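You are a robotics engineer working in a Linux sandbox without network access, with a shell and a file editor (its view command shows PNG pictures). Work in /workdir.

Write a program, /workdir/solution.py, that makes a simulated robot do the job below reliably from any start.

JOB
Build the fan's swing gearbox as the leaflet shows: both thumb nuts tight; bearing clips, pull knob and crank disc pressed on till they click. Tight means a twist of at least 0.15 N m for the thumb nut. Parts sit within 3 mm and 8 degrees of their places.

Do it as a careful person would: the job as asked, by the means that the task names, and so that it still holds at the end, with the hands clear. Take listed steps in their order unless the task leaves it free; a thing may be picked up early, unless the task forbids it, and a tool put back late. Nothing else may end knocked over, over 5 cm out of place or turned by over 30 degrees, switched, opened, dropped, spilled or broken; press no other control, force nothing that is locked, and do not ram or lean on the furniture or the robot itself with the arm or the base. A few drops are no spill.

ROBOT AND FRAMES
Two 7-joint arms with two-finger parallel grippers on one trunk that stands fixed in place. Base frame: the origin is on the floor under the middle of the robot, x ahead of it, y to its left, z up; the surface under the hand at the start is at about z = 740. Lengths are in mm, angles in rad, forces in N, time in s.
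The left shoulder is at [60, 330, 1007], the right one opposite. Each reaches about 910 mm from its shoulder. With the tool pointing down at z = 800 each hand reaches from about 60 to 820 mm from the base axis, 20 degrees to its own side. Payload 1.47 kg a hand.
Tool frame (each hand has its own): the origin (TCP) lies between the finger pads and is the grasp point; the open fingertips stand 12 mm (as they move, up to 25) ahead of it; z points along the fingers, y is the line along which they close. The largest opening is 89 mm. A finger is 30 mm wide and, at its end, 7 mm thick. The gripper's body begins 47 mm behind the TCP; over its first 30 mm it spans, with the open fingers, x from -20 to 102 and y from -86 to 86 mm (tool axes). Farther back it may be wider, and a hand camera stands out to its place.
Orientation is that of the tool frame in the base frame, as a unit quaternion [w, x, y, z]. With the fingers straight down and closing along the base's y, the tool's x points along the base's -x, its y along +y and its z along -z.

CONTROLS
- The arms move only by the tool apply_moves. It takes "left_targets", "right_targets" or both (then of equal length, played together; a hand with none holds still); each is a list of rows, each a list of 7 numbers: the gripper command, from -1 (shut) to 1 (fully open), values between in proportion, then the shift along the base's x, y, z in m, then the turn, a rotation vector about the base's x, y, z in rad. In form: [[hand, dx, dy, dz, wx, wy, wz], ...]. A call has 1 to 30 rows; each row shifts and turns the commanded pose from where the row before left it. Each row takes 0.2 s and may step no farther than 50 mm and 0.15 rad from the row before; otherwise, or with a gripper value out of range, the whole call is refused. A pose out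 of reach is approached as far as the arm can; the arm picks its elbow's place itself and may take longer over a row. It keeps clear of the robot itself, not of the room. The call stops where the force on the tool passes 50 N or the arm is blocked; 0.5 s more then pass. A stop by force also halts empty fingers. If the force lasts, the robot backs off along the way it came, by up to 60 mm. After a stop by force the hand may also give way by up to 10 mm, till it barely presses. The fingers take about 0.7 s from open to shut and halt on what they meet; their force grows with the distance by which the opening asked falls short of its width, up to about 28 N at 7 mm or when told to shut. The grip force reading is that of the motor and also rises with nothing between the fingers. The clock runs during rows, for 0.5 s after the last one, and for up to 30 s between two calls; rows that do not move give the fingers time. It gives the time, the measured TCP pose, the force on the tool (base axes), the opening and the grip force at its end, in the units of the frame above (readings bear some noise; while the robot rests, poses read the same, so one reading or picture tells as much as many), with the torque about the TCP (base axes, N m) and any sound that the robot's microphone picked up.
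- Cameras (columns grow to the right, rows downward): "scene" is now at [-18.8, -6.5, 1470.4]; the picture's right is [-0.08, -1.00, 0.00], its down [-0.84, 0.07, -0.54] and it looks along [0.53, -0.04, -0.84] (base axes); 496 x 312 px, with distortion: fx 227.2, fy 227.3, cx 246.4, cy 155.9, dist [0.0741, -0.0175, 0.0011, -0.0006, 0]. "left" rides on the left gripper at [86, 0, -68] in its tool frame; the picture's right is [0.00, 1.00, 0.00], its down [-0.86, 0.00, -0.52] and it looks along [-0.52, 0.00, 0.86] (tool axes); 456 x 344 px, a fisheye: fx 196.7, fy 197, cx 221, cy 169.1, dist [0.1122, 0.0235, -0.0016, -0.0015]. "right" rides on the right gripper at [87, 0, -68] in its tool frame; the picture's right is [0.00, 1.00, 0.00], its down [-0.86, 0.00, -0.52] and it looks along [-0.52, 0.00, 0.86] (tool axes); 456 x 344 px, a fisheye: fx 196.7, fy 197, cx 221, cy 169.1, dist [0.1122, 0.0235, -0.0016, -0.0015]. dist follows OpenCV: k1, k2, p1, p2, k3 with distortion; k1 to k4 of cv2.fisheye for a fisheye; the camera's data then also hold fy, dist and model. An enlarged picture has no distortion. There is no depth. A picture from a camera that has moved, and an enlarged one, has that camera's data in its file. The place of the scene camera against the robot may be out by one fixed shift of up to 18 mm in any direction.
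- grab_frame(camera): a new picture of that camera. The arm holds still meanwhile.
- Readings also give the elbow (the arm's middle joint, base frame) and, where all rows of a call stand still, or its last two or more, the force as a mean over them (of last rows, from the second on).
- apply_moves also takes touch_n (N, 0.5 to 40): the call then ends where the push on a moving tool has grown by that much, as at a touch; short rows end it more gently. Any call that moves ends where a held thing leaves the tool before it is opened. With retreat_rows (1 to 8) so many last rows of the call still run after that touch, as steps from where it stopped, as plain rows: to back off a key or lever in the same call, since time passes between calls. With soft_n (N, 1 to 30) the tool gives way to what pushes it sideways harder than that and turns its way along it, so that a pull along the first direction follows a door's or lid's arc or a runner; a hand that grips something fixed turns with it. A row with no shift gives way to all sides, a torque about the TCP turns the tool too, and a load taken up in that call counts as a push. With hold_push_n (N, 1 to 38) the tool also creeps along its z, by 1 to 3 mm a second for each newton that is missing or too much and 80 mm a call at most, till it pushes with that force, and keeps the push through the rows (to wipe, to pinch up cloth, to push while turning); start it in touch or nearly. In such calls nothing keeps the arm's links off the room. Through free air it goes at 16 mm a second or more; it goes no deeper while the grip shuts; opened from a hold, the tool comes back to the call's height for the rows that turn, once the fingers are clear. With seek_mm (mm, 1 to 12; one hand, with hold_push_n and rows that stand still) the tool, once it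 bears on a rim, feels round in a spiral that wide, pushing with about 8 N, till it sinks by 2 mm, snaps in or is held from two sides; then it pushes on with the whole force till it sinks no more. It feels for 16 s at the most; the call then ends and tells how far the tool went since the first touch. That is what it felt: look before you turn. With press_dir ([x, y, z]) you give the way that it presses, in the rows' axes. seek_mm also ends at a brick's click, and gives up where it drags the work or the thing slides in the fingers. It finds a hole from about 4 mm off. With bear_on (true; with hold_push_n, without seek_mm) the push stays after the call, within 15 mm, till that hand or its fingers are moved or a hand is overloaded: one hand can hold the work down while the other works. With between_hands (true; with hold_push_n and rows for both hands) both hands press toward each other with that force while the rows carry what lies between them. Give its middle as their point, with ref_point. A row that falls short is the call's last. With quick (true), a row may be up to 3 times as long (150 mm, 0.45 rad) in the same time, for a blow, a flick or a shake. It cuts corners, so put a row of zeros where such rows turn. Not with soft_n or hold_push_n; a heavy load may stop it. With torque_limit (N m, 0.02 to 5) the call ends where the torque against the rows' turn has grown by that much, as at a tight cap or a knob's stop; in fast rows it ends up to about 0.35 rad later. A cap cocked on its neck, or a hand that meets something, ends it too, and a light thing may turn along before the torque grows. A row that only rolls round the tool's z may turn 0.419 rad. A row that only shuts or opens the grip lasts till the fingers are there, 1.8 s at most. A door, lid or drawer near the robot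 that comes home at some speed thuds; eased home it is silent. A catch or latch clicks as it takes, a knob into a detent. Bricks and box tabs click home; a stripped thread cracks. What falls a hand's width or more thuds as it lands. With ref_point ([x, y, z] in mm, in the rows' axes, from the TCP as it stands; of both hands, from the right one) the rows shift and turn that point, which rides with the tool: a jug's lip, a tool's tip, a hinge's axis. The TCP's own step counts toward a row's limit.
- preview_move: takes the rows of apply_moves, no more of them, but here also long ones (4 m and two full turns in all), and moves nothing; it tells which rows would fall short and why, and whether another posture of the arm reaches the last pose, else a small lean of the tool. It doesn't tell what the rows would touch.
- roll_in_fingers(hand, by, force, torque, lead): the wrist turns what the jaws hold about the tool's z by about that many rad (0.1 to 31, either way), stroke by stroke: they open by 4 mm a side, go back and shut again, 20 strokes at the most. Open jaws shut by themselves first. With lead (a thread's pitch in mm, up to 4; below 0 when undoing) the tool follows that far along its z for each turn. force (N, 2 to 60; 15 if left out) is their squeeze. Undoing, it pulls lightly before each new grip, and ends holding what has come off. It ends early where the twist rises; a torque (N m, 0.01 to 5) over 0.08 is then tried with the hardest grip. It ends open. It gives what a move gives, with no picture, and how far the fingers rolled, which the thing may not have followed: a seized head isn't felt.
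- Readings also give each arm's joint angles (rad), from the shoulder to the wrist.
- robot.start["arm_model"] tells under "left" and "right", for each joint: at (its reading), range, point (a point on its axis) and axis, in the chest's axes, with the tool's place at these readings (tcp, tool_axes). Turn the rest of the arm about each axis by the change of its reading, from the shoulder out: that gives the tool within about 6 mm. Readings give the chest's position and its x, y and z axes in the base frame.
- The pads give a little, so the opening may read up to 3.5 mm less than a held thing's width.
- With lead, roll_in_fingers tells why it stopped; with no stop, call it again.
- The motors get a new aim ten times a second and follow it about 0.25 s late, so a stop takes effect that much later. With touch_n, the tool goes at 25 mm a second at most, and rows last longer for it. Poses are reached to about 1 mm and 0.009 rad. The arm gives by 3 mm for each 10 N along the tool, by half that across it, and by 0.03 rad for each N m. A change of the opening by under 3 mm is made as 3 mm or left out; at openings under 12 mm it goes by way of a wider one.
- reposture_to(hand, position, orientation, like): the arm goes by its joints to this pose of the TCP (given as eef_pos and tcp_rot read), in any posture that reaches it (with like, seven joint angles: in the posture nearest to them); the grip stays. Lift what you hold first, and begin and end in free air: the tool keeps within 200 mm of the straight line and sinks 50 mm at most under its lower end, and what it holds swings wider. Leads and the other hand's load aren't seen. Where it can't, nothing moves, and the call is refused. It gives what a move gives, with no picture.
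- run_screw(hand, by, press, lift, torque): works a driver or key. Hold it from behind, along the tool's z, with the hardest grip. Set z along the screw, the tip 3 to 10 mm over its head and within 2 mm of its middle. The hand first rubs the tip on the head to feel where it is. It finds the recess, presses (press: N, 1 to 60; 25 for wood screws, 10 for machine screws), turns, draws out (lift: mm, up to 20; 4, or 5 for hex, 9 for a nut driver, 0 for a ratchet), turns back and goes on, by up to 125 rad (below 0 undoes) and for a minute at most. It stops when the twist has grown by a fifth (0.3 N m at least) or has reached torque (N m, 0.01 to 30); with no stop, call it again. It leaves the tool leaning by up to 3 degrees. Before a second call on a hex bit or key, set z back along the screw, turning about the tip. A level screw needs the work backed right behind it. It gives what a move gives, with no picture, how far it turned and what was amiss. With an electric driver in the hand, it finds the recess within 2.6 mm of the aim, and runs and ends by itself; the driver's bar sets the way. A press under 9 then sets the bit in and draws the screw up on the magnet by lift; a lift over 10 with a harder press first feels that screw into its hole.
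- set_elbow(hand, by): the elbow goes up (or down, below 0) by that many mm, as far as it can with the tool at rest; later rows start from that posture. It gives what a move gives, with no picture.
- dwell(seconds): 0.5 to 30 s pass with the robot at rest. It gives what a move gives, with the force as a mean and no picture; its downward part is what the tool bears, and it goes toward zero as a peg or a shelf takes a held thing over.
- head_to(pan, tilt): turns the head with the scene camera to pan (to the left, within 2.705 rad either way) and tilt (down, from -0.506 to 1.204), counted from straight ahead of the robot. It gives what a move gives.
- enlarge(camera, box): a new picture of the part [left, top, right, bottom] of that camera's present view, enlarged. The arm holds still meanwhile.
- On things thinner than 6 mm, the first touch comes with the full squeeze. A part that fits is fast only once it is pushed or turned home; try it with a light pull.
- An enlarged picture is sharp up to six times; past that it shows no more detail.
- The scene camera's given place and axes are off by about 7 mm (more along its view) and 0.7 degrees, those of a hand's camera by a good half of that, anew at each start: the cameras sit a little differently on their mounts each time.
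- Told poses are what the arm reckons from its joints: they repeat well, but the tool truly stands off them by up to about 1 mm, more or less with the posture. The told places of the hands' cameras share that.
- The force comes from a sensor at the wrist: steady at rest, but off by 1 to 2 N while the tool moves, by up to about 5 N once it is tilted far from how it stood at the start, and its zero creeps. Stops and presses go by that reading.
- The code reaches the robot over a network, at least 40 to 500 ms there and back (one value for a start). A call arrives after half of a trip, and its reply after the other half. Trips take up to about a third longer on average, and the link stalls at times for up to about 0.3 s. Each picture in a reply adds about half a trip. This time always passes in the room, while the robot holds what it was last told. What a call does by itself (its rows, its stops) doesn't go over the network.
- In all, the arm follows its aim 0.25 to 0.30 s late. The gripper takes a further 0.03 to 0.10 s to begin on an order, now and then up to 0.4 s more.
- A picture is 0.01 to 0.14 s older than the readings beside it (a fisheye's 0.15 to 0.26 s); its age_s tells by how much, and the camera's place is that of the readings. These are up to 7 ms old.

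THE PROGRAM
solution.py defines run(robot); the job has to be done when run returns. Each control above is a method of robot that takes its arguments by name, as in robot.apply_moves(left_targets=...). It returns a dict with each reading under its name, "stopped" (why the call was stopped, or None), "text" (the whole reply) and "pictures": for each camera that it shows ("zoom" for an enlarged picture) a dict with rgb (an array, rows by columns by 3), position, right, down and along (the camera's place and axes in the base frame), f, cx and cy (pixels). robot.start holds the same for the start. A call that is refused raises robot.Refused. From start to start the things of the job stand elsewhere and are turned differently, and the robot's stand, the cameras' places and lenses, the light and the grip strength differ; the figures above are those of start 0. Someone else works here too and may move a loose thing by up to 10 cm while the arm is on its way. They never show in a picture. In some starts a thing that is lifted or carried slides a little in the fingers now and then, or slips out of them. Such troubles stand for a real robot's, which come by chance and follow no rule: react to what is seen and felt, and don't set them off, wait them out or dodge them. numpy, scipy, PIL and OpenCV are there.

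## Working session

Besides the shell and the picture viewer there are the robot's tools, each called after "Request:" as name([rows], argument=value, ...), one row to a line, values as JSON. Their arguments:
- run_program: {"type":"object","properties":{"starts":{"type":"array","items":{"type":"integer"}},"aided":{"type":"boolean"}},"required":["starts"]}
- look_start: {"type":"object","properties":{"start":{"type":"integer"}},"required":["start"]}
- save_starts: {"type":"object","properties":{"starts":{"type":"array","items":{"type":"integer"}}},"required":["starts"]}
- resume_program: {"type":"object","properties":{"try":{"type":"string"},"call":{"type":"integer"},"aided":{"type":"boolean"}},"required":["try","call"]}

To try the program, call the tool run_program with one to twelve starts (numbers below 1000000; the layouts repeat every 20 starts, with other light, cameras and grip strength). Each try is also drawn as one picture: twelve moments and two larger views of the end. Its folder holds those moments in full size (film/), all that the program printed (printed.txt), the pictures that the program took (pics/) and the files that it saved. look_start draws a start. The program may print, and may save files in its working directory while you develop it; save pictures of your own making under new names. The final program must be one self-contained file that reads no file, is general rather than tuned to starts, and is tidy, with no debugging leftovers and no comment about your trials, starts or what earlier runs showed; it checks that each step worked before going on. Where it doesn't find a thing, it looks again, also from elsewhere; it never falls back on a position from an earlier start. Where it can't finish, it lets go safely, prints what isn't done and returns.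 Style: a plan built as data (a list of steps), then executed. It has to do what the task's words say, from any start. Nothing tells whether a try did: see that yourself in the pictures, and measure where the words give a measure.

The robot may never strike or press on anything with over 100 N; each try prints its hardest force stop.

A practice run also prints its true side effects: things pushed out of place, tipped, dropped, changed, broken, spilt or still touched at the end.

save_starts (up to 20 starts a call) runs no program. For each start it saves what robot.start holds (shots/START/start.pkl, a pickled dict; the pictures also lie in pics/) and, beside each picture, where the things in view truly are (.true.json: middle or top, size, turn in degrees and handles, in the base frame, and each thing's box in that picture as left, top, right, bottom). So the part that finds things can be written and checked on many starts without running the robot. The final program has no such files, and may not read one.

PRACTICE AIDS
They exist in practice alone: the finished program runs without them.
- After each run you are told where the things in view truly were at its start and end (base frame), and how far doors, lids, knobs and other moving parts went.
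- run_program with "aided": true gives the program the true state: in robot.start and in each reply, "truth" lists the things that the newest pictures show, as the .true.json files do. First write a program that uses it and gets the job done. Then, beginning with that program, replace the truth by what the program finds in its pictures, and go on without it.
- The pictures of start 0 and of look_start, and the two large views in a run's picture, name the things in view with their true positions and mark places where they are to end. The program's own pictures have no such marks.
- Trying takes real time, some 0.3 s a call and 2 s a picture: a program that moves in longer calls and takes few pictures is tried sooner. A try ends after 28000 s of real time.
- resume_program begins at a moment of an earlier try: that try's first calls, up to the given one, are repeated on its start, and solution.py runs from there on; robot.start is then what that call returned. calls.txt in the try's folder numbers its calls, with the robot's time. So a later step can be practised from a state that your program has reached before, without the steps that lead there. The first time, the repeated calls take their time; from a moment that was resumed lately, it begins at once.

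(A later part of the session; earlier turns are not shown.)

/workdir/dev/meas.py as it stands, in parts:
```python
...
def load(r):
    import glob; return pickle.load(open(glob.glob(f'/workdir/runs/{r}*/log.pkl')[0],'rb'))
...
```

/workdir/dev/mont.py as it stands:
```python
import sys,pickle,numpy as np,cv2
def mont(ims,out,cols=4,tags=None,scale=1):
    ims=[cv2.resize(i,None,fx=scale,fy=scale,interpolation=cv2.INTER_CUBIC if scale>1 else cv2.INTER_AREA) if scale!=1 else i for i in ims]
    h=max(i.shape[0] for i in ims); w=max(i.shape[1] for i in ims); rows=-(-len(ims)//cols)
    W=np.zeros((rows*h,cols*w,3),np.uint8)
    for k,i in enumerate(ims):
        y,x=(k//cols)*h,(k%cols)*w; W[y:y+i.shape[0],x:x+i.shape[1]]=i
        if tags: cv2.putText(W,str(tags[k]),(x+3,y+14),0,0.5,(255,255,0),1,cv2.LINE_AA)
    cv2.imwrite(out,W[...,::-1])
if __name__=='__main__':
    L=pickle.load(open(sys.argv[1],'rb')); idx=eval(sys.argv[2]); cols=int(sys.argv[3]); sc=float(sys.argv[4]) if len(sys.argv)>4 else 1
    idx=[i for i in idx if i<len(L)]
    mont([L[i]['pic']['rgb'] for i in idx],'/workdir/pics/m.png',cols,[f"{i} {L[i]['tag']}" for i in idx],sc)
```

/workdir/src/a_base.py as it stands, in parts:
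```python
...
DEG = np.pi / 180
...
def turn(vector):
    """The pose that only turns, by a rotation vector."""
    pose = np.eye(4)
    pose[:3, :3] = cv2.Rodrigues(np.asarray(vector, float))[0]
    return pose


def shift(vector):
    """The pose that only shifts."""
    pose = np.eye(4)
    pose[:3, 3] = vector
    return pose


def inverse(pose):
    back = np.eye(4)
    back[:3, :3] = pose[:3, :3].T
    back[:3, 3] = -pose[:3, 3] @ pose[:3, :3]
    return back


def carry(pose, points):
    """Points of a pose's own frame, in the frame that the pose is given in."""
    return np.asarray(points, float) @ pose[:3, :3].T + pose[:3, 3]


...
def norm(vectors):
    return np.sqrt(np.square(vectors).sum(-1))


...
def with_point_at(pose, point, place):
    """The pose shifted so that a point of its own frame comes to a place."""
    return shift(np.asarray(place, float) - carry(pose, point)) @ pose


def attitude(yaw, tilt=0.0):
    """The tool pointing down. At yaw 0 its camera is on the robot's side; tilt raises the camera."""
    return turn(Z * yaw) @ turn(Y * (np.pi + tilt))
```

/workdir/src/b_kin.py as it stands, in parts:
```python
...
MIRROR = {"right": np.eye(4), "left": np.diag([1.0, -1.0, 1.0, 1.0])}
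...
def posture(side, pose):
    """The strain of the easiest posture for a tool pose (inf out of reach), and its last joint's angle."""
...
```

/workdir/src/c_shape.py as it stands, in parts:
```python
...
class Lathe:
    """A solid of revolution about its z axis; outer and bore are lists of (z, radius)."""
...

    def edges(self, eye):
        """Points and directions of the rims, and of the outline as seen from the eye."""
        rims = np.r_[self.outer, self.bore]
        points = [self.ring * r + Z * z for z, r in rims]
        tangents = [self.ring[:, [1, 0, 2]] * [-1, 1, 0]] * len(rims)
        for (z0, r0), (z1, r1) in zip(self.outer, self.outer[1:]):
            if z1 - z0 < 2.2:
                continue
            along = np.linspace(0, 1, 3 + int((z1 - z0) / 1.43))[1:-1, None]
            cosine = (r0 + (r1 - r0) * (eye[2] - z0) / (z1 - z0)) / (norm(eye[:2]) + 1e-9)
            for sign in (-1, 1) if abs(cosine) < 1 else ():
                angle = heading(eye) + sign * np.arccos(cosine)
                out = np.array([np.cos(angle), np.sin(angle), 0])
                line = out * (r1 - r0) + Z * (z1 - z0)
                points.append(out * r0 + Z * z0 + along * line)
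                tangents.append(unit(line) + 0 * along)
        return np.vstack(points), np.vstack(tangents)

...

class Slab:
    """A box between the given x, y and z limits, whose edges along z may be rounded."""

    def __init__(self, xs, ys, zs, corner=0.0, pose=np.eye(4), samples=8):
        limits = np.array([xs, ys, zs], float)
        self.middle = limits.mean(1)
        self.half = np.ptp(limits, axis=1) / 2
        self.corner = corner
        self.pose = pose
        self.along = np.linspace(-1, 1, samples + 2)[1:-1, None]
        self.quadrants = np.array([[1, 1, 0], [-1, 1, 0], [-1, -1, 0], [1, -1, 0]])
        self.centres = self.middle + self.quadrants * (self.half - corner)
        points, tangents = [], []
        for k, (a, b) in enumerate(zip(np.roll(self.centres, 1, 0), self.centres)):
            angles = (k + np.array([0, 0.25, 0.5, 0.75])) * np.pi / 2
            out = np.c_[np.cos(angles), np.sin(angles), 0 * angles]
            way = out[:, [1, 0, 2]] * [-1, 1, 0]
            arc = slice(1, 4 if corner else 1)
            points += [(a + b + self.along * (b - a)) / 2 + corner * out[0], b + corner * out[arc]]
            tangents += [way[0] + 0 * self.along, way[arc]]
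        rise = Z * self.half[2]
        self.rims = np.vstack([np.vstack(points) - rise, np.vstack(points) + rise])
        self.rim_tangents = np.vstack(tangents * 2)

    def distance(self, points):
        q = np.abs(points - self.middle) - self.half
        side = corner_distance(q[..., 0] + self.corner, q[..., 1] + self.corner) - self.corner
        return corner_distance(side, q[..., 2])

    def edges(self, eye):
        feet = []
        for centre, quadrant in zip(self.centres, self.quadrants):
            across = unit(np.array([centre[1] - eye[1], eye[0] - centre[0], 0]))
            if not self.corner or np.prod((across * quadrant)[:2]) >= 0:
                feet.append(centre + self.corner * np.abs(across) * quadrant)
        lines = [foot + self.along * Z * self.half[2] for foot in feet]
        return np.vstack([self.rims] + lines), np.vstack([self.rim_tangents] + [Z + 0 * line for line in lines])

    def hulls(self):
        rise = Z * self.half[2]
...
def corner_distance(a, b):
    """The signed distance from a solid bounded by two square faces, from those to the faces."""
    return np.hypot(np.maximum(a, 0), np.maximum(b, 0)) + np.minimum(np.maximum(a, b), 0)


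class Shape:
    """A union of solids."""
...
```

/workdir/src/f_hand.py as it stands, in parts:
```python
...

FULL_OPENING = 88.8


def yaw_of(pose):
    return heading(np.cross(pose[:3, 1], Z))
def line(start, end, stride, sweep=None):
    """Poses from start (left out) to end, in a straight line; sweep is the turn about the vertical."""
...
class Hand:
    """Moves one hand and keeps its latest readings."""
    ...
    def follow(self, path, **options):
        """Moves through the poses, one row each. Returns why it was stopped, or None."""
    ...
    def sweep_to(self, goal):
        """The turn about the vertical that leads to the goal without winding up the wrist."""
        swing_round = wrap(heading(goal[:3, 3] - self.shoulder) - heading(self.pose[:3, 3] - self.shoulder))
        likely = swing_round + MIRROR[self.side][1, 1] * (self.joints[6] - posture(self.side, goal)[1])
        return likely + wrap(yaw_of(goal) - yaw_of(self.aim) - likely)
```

```bash
cd /workdir
python3 - <<'EOF'
import json,glob,sys,numpy as np,cv2
sys.path.insert(0,'dev')
from mont import mont
for s in range(20):
    seen={}
    for f in glob.glob(f'shots/{s}/pics/*.true.json'):
        for t in json.load(open(f))['things']:
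            if any(k in t['name'] for k in('leaflet','board','rack','rest','peg')): seen[t['name']+str(t['centre'])]=(t['name'],t['centre'],t['size'],t.get('yaw'),t.get('tilt'))
    if seen: print(s,list(seen.values()))
import pickle
seen={}
for f in glob.glob('runs/*/log.pkl'):
    for l in pickle.load(open(f,'rb')):
        for t in (l.get('truth') or []) if isinstance(l,dict) else []: seen[t['name']]=t
for k,t in seen.items():
    if not any(n in k for n in('gear','worm','axle','clip','nut','knob','crank','sleeve')): print(t)
mont([cv2.imread(f'shots/{s}/pics/000_scene.png')[:230,60:440,::-1] for s in range(20)],'pics/m.png',5,list(range(20)))
EOF
```

```text
2 [('blue work board', [502.0, -50.0, 750.0], [780.0, 350.0, 21.0], -90.0, 0)]
4 [('blue work board', [502.0, 0.0, 750.0], [780.0, 350.0, 21.0], -90.0, 0)]
7 [('blue work board', [602.0, 50.0, 750.0], [780.0, 350.0, 21.0], -90.0, 0)]
13 [('blue work board', [552.0, 0.0, 750.0], [780.0, 350.0, 21.0], -90.0, 0)]
18 [('blue work board', [502.0, 0.0, 750.0], [780.0, 350.0, 21.0], -90.0, 0)]
19 [('blue work board', [602.0, 0.0, 750.0], [780.0, 350.0, 21.0], -90.0, 0)]
{'name': 'blue work board', 'centre': [452.0, -50.0, 750.0], 'size': [780.0, 350.0, 21.0], 'yaw': -90.0, 'tilt': 0, 'foot_top_z': [740.0, 761.0]}
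{'name': 'purple plug', 'centre': [543.0, 441.0, 746.0], 'size': [12.0, 12.0, 50.0], 'yaw': 90.0, 'tilt': 90, 'foot_top_z': [740.0, 752.0]}
{'name': 'leaflet', 'centre': [790.0, -18.0, 873.0], 'size': [420.0, 193.0, 265.0], 'yaw': -93.0, 'tilt': 0, 'foot_top_z': [740.0, 1005.0]}
{'name': 'red plug', 'centre': [543.0, 483.0, 746.0], 'size': [12.0, 12.0, 50.0], 'yaw': 90.0, 'tilt': 90, 'foot_top_z': [740.0, 752.0]}
```

View /workdir/pics/m.png

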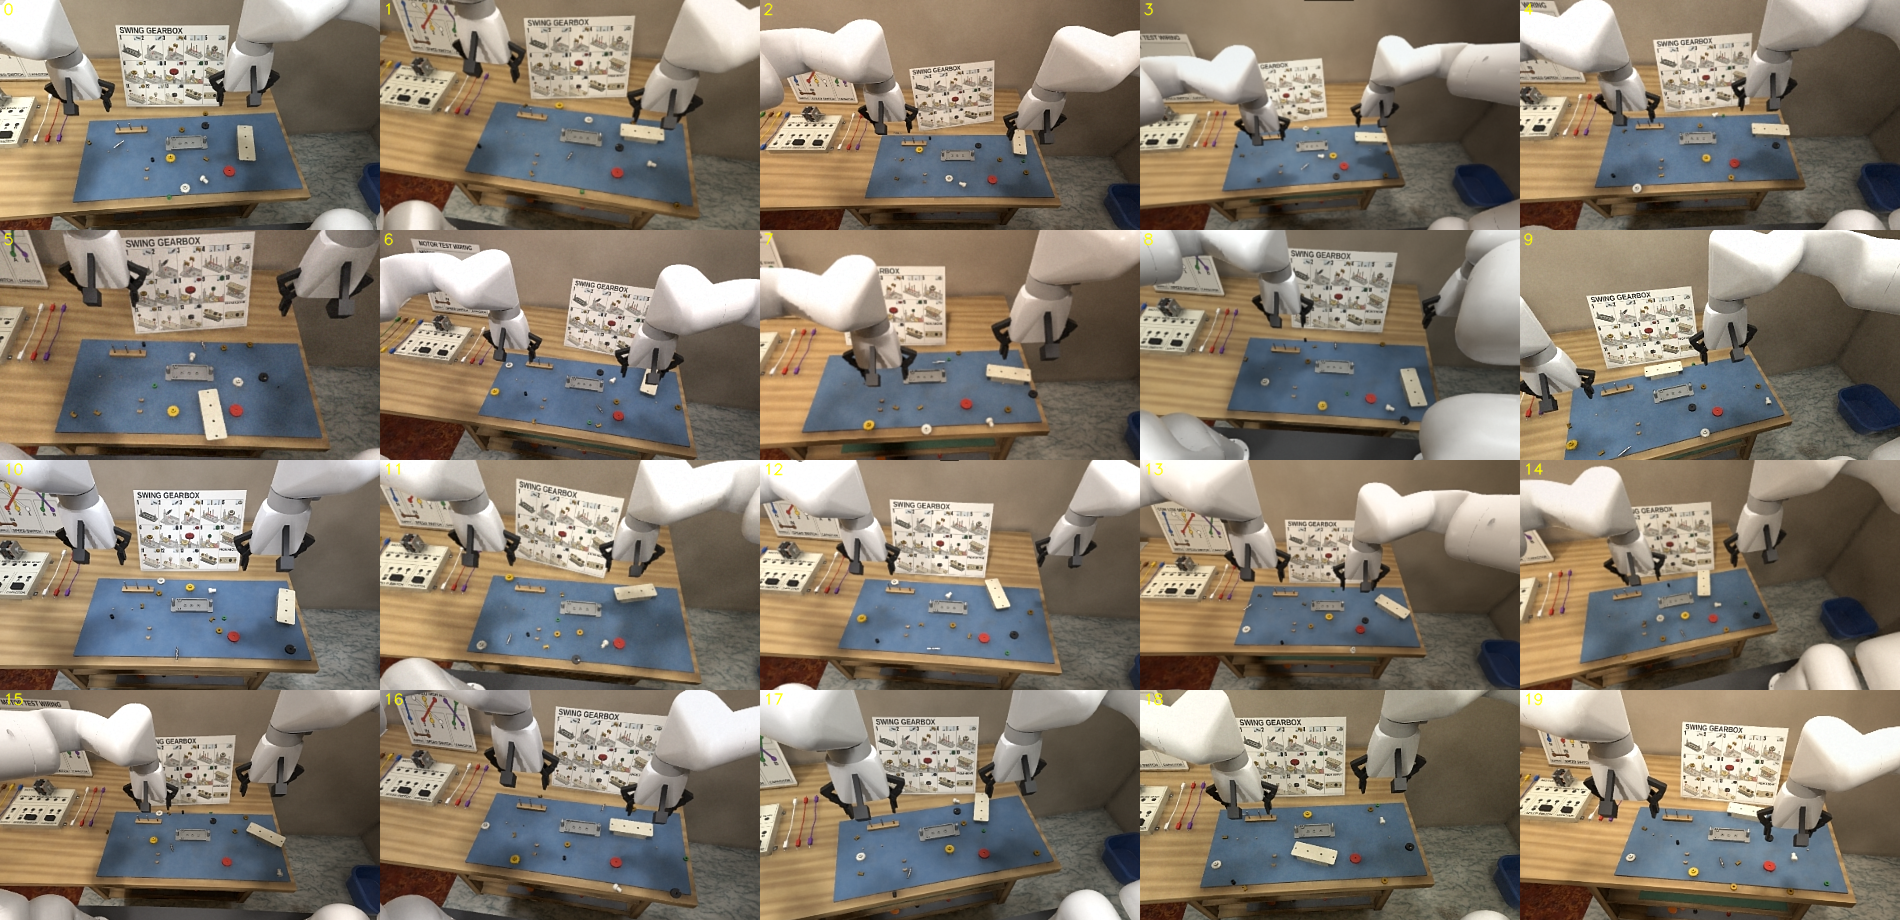

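```bash
cd /workdir && cat > src/d_parts.py <<'EOF'
# ---------------------------------------------------------------- the parts, the bench and the gripper

TABLE_Z = 740.0
BOARD_Z = 748.0
BOARD_HALF = np.array([175.0, 390.0])
FULL_OPENING = 88.8

# Places along the case, from its middle; the worm's end is the negative one.
WORM_X, CLUTCH_X, IDLER_X, CRANK_X, STUD_X = -46.43, -25.44, -1.68, 25.35, 70.95
BEARING_Y = 19.0


@dataclass(eq=False)
class Grip:
    """Where a part is pinched: across its y axis after a spin about z, on a patch of its side."""
    width: float
    zs: tuple
    half_x: float = 0.0
    spin: float = 0.0


@dataclass(eq=False)
class Kind:
    """A kind of part. Its z axis points up once it is fitted; ups are the axes that can point up at rest."""
    name: str
    colour: str
    shape: Shape
    grips: list = ()
    ups: tuple = (Z,)
    round_about: np.ndarray = None
    same_reversed: bool = True
    same_inverted: bool = False
    number: int = 1


def bore(height):
    return [(0, 3.85), (0.6, 3.2), (height - 0.6, 3.2), (height, 3.85)]


def stepped(*steps):
    """The outline of stacked cylinders, each given as (top, radius)."""
    feet = [0] + [top for top, _ in steps]
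    return [point for foot, (top, radius) in zip(feet, steps) for point in ((foot, radius), (top, radius))]


def gear(*steps):
    return Shape(Lathe(stepped(*steps), [(0, 3.2), (steps[-1][0], 3.2)]))


def axle(length):
    return Shape(Lathe([(0, 2), (1, 3), (length - 1, 3), (length, 2)], samples=16))


def mirrored(outline):
    return [(-z, radius) for z, radius in outline[::-1]] + outline


CASE = Kind("gear case", "grey", Shape(
    Slab((-80, 80), (-29.55, 29.55), (0, 6.1), 6, samples=16),
    Slab((-61, 61), (-29.55, 29.55), (6.1, 14), 6, wall=3.15, samples=16),
    *[Lathe([(6.1, 6.45), (36.7, 6.45), (36.7, 2.96), (52, 2.96), (53, 1.8)], pose=shift(X * x), samples=20)
      for x in (-STUD_X, STUD_X)],
    *[Lathe([(6.1, 6.3), (9.67, 6.3)], [(6.1, 3.2), (9, 3.2), (9.67, 3.9)], shift(X * x), 12)
      for x in (CLUTCH_X, IDLER_X, CRANK_X)],
    *[Slab((a * 3.48, a * 5.85), (b * 15.6, b * 22.4), (6.1, 18.75), pose=shift(X * WORM_X), samples=2)
      for a in (-1, 1) for b in (-1, 1)]), same_reversed=False)
WORM = Kind("steel worm", "steel", Shape(Lathe(
    mirrored([(11.5, 5), (11.5, 4.1), (14, 4.1), (14, 3), (22.9, 3), (23.5, 2.4)]), pose=turn(X * 90 * DEG), samples=20)),
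    [Grip(47, (-2, 2), 2)], round_about=Y)
CLIP = Kind("bearing clip", "brass", Shape(
    Slab((-4.5, 4.5), (-9.3, 9.3), (4.5, 11.8)),
    *[Slab((-4.5, 4.5), (a * 6.4, a * 9.3), (0, 4.5), samples=3) for a in (-1, 1)]),
    [Grip(18.6, (2, 11.8), 4.5), Grip(9, (4.5, 11.8), 6, 90 * DEG)], (Z, X, -Z, Y), number=2)
STEEL_AXLE = Kind("long steel axle", "steel", axle(54), [Grip(6, (36, 53))], (Z, X), Z, same_inverted=True, number=2)
BRASS_AXLE = Kind("short brass axle", "brass", axle(34), [Grip(6, (20, 33))], (Z, X), Z, same_inverted=True)
WHEEL = Kind("white worm wheel", "white", gear((8, 15.6), (17, 7.2)), [Grip(31.2, (0, 8))], (Z, X, -Z), Z)
DOUBLE_GEAR = Kind("yellow double gear", "yellow", gear((8.8, 6.5), (15.8, 16.6), (23.8, 7.2)),
                   [Grip(33.2, (8.8, 15.8))], (Z, X, -Z), Z)
SPACER = Kind("gear spacer", "black", Shape(Lathe(stepped((16.8, 6.5)), bore(16.8))),
              [Grip(13, (6, 16.8))], (Z, X), Z, same_inverted=True)
RED_GEAR = Kind("large red gear", "red", gear((8, 19.5)), [Grip(39.2, (0, 8))], (Z, X), Z, same_inverted=True)
SLEEVE = Kind("clutch sleeve", "green", Shape(Lathe(stepped((9, 8)), bore(9))),
              [Grip(16, (0, 9))], (Z, X), Z, same_inverted=True)
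COVER = Kind("gear cover", "white", Shape(
    Slab((-80, 80), (-29.5, 29.5), (22.7, 26.7), 6, samples=20),
    Slab((-61, 61), (-29.5, 29.5), (0, 24), 6, wall=3, samples=12),
    *[Lathe([(26.69, r), (26.7, r)], pose=shift(X * x), samples=12)
      for x, r in ((-STUD_X, 3.35), (CLUTCH_X, 3.6), (CRANK_X, 3.6), (STUD_X, 3.35))]),
    [Grip(59, (10, 26.7), 10)], (Z, -Z))
NUT = Kind("thumb nut", "brass", Shape(Lathe(stepped((3.8, 6.5), (12.8, 10.65)), bore(12.8))),
           [Grip(22, (3.8, 12.8))], (Z, X, -Z), Z, number=2)
KNOB = Kind("pull knob", "white", Shape(Lathe(
    [(0, 6.5), (15.3, 6.5), (15.3, 8.5), (17.4, 10.5), (26.4, 10.5), (28.9, 8)], [(0, 3.85), (0.6, 3.2), (15, 3.2)])),
    [Grip(21, (17.4, 26.4))], (Z, X, -Z), Z)
CRANK = Kind("crank disc", "black", Shape(
    Lathe(stepped((9.8, 16)), bore(9.8)), Lathe([(9.8, 2.5), (17, 2.5), (17.8, 1.7)], pose=shift(X * 11), samples=20)),
    [Grip(32, (0, 9.8))], (Z, X, Y, -X, -Y, -Z), same_reversed=False)
KINDS = [CASE, COVER, RED_GEAR, DOUBLE_GEAR, WHEEL, CRANK, KNOB, NUT, SLEEVE, CLIP, SPACER, WORM, STEEL_AXLE, BRASS_AXLE]


def tip_reach(opening):
    """How far the fingertips stand ahead of the TCP; the fingers swing on an arc."""
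    return np.sqrt(55 ** 2 - (opening / 2 - 8.93) ** 2) - 30.04


@lru_cache(maxsize=200)
def finger_shape(opening):
    gap, tip = opening / 2, tip_reach(opening)
    layers = [(14.6, 1.15, 0, 1.82, 4), (15.8, 0, 1.82, 6.93, 4.9), (8, 8.3, 6.93, 13.1, 0)]
    return Shape(*[Slab((-half, half), (tip - 39, tip - back), (side * (gap + inner), side * (gap + outer)),
                        corner, pose=turn(X * 90 * DEG), samples=12)
                   for half, back, inner, outer, corner in layers for side in (-1, 1)])


@lru_cache(maxsize=200)
def hand_balls(opening):
    """The hand and wrist as rows of x, y, z and radius in the tool frame; the fingers are points."""
    gap, tip = opening / 2, tip_reach(opening)
    rim = [(x, 0) for x in (1.8, 5.4, 8.4, 10.9)] + [(13.4, 0.65), (15.15, 2.45)]
    rim += [(15.8, back) for back in (4.9, 9, 13, 18, 23, 28, 33, 39)]
    quarter = [(x, gap + out, tip - back, 0) for x, back in rim for out in (0.5, 3.7, 6.93)]
    quarter += [(x, gap + out, tip - back, 0) for x in (2.7, 8)
                for out, back in ((10, 4.2), (13.1, 8.3), (13.1, 14), (13.1, 20), (13.1, 26), (13.1, 32))]
    quarter += [(8, gap + 10, tip - 45, 9), (8, gap + 22, tip - 56, 9), (8, gap + 33, -40, 10), (8, gap + 42, -48, 10),
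                (2, 10, -64, 22), (2, 32, -64, 22), (2, 30, -88, 24)]
    balls = [(a * x, b * y, z, r) for x, y, z, r in quarter for a in (-1, 1) for b in (-1, 1)]
    balls += [(0, 0, z, 40) for z in range(-120, -290, -30)]
    balls += [(-38, 0, -98, 24), (0, -45, -162, 14), (90, 0, -82, 21), (65, 0, -102, 15), (48, 0, -115, 15)]
    return np.array(balls, float)


EOF
python3 - <<'EOF'
s=open('src/c_shape.py').read()
old=s[s.index('class Slab:'):s.index('    def edges(self, eye):\n        feet')]
new='''class Slab:
    """A box between the given x, y and z limits; its edges along z may be rounded, and it may be a mere wall."""

    def __init__(self, xs, ys, zs, corner=0.0, wall=None, pose=np.eye(4), samples=8):
        limits = np.array([xs, ys, zs], float)
        self.middle = limits.mean(1)
        self.half = np.ptp(limits, axis=1) / 2
        self.corner = corner
        self.wall = wall
        self.pose = pose
        self.along = np.linspace(-1, 1, samples + 2)[1:-1, None]
        self.quadrants = np.array([[1, 1, 0], [-1, 1, 0], [-1, -1, 0], [1, -1, 0]])
        self.centres = self.middle + self.quadrants * (self.half - corner)
        points, tangents = [], []
        for radius in (corner, corner - wall) if wall else (corner,):
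            for k, (a, b) in enumerate(zip(np.roll(self.centres, 1, 0), self.centres)):
                angles = (k + np.array([0, 0.25, 0.5, 0.75])) * np.pi / 2
                out = np.c_[np.cos(angles), np.sin(angles), 0 * angles]
                way = out[:, [1, 0, 2]] * [-1, 1, 0]
                arc = slice(1, 4 if corner else 1)
                points += [(a + b + self.along * (b - a)) / 2 + radius * out[0], b + radius * out[arc]]
                tangents += [way[0] + 0 * self.along, way[arc]]
        rise = Z * self.half[2]
        self.rims = np.vstack([np.vstack(points) - rise, np.vstack(points) + rise])
        self.rim_tangents = np.vstack(tangents * 2)

    def distance(self, points):
        q = np.abs(points - self.middle) - self.half
        side = corner_distance(q[..., 0] + self.corner, q[..., 1] + self.corner) - self.corner
        return corner_distance(np.maximum(side, -side - self.wall) if self.wall else side, q[..., 2])

'''
open('src/c_shape.py','w').write(s.replace(old,new))
s=open('src/f_hand.py').read().replace("FULL_OPENING = 88.8\n\n\n","")
open('src/f_hand.py','w').write(s)
EOF
cat > dev/collect.py <<'EOF'


import pickle
OUT=open('out.txt','w')
def say(*a): print(*a,file=OUT,flush=True)
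np.set_printoptions(precision=2,suppress=True,linewidth=200)
MOUNT=shift([87,0,-67.5])@turn(-Y*31.125*DEG)@turn(Z*90*DEG)
LOG=[]; TRUTH={}
def shoot(h,P,size,tag):
    c=h.robot.start['pictures'][h.side]; v=carry(inverse(h.pose@MOUNT),P); m=v[:2]/v[2]; half=size/2/v[2]
    K=np.array([[c['f'],0,c['cx']],[0,c['fy'],c['cy']],[0,0,1]])
    uv=cv2.fisheye.distortPoints((m+half*np.array([[-1,0],[0,-1],[1,0],[0,1.]]))[None],K,np.array(c['dist'],float))[0]
    box=np.clip([uv[0,0],uv[1,1],uv[2,0],uv[3,1]],0,[456,344]*2).tolist()
    r=h.robot.enlarge(camera=h.side,box=box); pic=r['pictures']['zoom']
    LOG.append(dict(tag=tag,hand=h.side,pic=pic,pose=h.pose,opening=h.opening,grip=h.grip,truth=r.get('truth'),box=box,P=np.array(P),want=(m,half)))
    return r.get('truth') or []
def run(robot):
  try:
    H={s:Hand(robot,s) for s in ('left','right')}
    def go(h,g): 
        h.follow(line(h.aim,g,45,h.sweep_to(g))+[g])
        if norm(h.pose[:3,3]-g[:3,3])>3: say('short',g[:3,3],h.pose[:3,3],h.joints); h.aim=h.pose
    for s,h in H.items():
        h.park=shift(carry(MIRROR[s],[380,-560,1020]))@attitude(MIRROR[s][1,1]*1.2); go(h,h.park)
    r=robot.grab_frame(camera='scene'); LOG.append(dict(tag='scene',pic=r['pictures']['scene'],truth=r['truth'],start={k:v for k,v in robot.start.items()}))
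    things=list(r['truth']); red=[t for t in things+robot.start['truth'] if 'red gear' in t['name']][0]
    case=np.array([red['centre'][0]+135,red['centre'][1]+145,748.]); board=case-X*35
    def vantage(h,P,height,ahead,yaws=np.arange(24)*15*DEG):
        best=(np.inf,None)
        for yaw in yaws:
            gs=[with_point_at(attitude(yaw),[87-a,0,height-67.5],P) for a in ahead]; cost=0.15*abs(h.sweep_to(gs[0]))
            for g in gs:
                B=hand_balls(88.8); W=carry(g,B[:,:3]); cost+=posture(h.side,g)[0]+100*((W[:,0]+B[:,3]-(W[:,2]-740)*.3).max()>board[0]+215)
            best=min(best,(cost,gs),key=lambda a:a[0])
        return best[1] if best[0]<50 else []
    for s,h in H.items():
        sg=MIRROR[s][1,1]
        for k,y in enumerate((-360,-180,0) if sg>0 else (360,180)):
            for x in (-150,0,150)[::(-1)**k]:
                P=board+[x,y,0]
                for g in vantage(h,P,330,[100]):
                    go(h,g)
                    for t in shoot(h,P,240,'tile'):
                        if not any(u['name']==t['name'] and norm(np.subtract(u['centre'],t['centre']))<20 for u in things): things.append(t)
        for yaw,tilt,H_,dx in ((90,0,130,0),(90,-25,110,0),(150,0,110,0),(-150,0,110,0),(-90,0,110,0)):
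            go(h,shift(case+Z*(H_+20))@attitude(sg*yaw*DEG,tilt*DEG)); shoot(h,case+Z*15,190,'case')
        go(h,shift(case+[-110,-sg*60,140])@attitude(sg*90*DEG))
        for o in (12,45,88.8):
            h.grip=o; h.follow([h.aim]*2); shoot(h,carry(h.pose,[0,0,8]),o+45,'fingers')
        done=[]
        for t in sorted(things,key=lambda t:-t['centre'][1]*sg):
            P=np.array(t['centre'])
            if t['name'] not in [k.name for k in KINDS[1:]] or (P[1]-0.01)*sg>0: continue
            big='cover' in t['name']; size=210 if big else 90
            for g in vantage(h,P,210 if big else 170,[15,87]):
                go(h,g); T=[u for u in shoot(h,P,size,t['name']) if u['name']==t['name']]
        go(h,shift(Z*60)@h.aim); go(h,h.park)
  finally: pickle.dump(LOG,open('log.pkl','wb'))
EOF
cat src/a_base.py src/b_kin.py src/c_shape.py src/d_parts.py src/f_hand.py dev/collect.py > solution.py; cd /tmp && python3 -c "exec(open('/workdir/solution.py').read()); print(len(hand_balls(30)))"; df -h /workdir | tail -1
```

```text
255
/dev/vda        252G  1.8G   80G   3% /
```

Request:
run_program(starts=[101], aided=true)

```text
start 101: the program ran to its end; ended at 140 s after 131 calls; force stops 0; side effects: none; picture: runs/020_start101/film.png
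truly, at the start (base frame, mm): steel worm middle [446.0, 81.0, 753.0], turned -109.0 degrees; long steel axle middle [612.0, 309.0, 775.0], turned -90.0 degrees; long steel axle middle [612.0, 265.0, 775.0], turned -90.0 degrees; white worm wheel middle [632.0, 32.0, 756.0], turned 45.0 degrees; yellow double gear middle [692.0, 166.0, 752.0], turned -18.0 degrees; gear spacer middle [432.0, 423.0, 756.0], turned -83.0 degrees; large red gear middle [402.0, -95.0, 757.0], turned -90.0 degrees; clutch sleeve middle [313.0, 16.0, 747.0], turned -85.0 degrees; gear cover middle [587.0, -175.0, 761.0], turned -90.0 degrees; bearing clip middle [668.0, 309.0, 752.0], turned 151.0 degrees; bearing clip middle [352.0, 201.0, 752.0], turned -146.0 degrees; thumb nut middle [644.0, -146.0, 754.0], turned 168.0 degrees; thumb nut middle [320.0, -289.0, 750.0], turned 69.0 degrees; pull knob middle [456.0, -211.0, 758.0], turned -102.0 degrees; crank disc middle [514.0, -98.0, 757.0], turned 89.0 degrees; blue work board middle [502.0, 50.0, 750.0], turned -90.0 degrees
truly, at the end (base frame, mm): steel worm middle [446.0, 81.0, 753.0], turned -109.0 degrees; white worm wheel middle [632.0, 32.0, 756.0], turned 45.0 degrees; yellow double gear middle [692.0, 166.0, 752.0], turned -18.0 degrees; gear spacer middle [432.0, 423.0, 756.0], turned -83.0 degrees; large red gear middle [402.0, -95.0, 757.0], turned -90.0 degrees; clutch sleeve middle [313.0, 16.0, 747.0], turned -85.0 degrees; gear cover middle [587.0, -175.0, 761.0], turned -90.0 degrees; bearing clip middle [668.0, 309.0, 752.0], turned 151.0 degrees; bearing clip middle [352.0, 201.0, 752.0], turned -146.0 degrees; thumb nut middle [644.0, -146.0, 754.0], turned 168.0 degrees; thumb nut middle [320.0, -289.0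, 750.0], turned 69.0 degrees; pull knob middle [456.0, -211.0, 758.0], turned -102.0 degrees; crank disc middle [514.0, -98.0, 757.0], turned 89.0 degrees; purple plug middle [593.0, 541.0, 746.0], turned 90.0 degrees; red plug middle [593.0, 583.0, 746.0], turned 90.0 degrees; white plug middle [593.0, 625.0, 746.0], turned 90.0 degrees
```

```bash
cd /workdir; d=$(ls -d runs/* | tail -1); cat $d/out.txt; du -sh $d; python3 dev/mont.py $d/log.pkl "range(1,70)" 10 .42; python3 - $d <<'EOF'
import pickle,sys,numpy as np
np.set_printoptions(precision=3,suppress=True)
for l in pickle.load(open(sys.argv[1]+'/log.pkl','rb'))[5:20]:
    p=l['pic']; print(l['tag'],np.round(l['box']),l['want'][0],round(l['want'][1],3),'got',np.array([227.5-p['cx'],227.5-p['cy'],228])/p['f'],p['rgb'].shape,p.get('age_s'))
EOF
```

```text
short [352.  129.  854.5] [353.9 127.6 856.5] [-0.23 -0.3   0.84  2.6   0.32  0.77  1.93]
58M	runs/020_start101
tile [152.  57. 288. 189.] [-0.005 -0.255] 0.359 got [-0.006 -0.263  0.381] (456, 456, 3) 0.205
tile [152.  57. 288. 189.] [-0.005 -0.256] 0.359 got [-0.006 -0.264  0.381] (456, 456, 3) 0.181
case [137.  63. 301. 226.] [-0.01  -0.142] 0.435 got [-0.011 -0.149  0.464] (456, 456, 3) 0.202
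case [117.  14. 323. 214.] [-0.008 -0.34 ] 0.57 got [-0.01  -0.367  0.648] (456, 456, 3) 0.194
case [132.  65. 308. 240.] [-0.007 -0.097] 0.468 got [-0.008 -0.103  0.499] (456, 456, 3) 0.179
case [133.  66. 308. 241.] [-0.002 -0.09 ] 0.467 got [-0.003 -0.095  0.497] (456, 456, 3) 0.206
case [134.  65. 310. 241.] [ 0.007 -0.094] 0.468 got [ 0.006 -0.1    0.498] (456, 456, 3) 0.19
fingers [172. 182. 270. 277.] [0.    0.323] 0.26 got [-0.     0.327  0.273] (456, 456, 3) 0.2
fingers [145. 152. 297. 300.] [0.    0.323] 0.411 got [-0.001  0.335  0.445] (456, 456, 3) 0.202
fingers [111. 114. 331. 327.] [0.    0.323] 0.61 got [-0.001  0.351  0.701] (456, 456, 3) 0.195
clutch sleeve [166.  29. 274. 128.] [-0.006 -0.504] 0.292 got [-0.007 -0.512  0.312] (456, 456, 3) 0.185
clutch sleeve [173. 108. 265. 199.] [-0.011 -0.081] 0.235 got [-0.011 -0.082  0.24 ] (456, 456, 3) 0.187
white worm wheel [165.  30. 273. 129.] [-0.012 -0.498] 0.292 got [-0.013 -0.507  0.312] (456, 456, 3) 0.204
white worm wheel [174. 108. 265. 199.] [-0.008 -0.082] 0.236 got [-0.008 -0.083  0.241] (456, 456, 3) 0.196
steel worm [165.  30. 274. 129.] [-0.008 -0.5  ] 0.294 got [-0.009 -0.508  0.314] (456, 456, 3) 0.206
```

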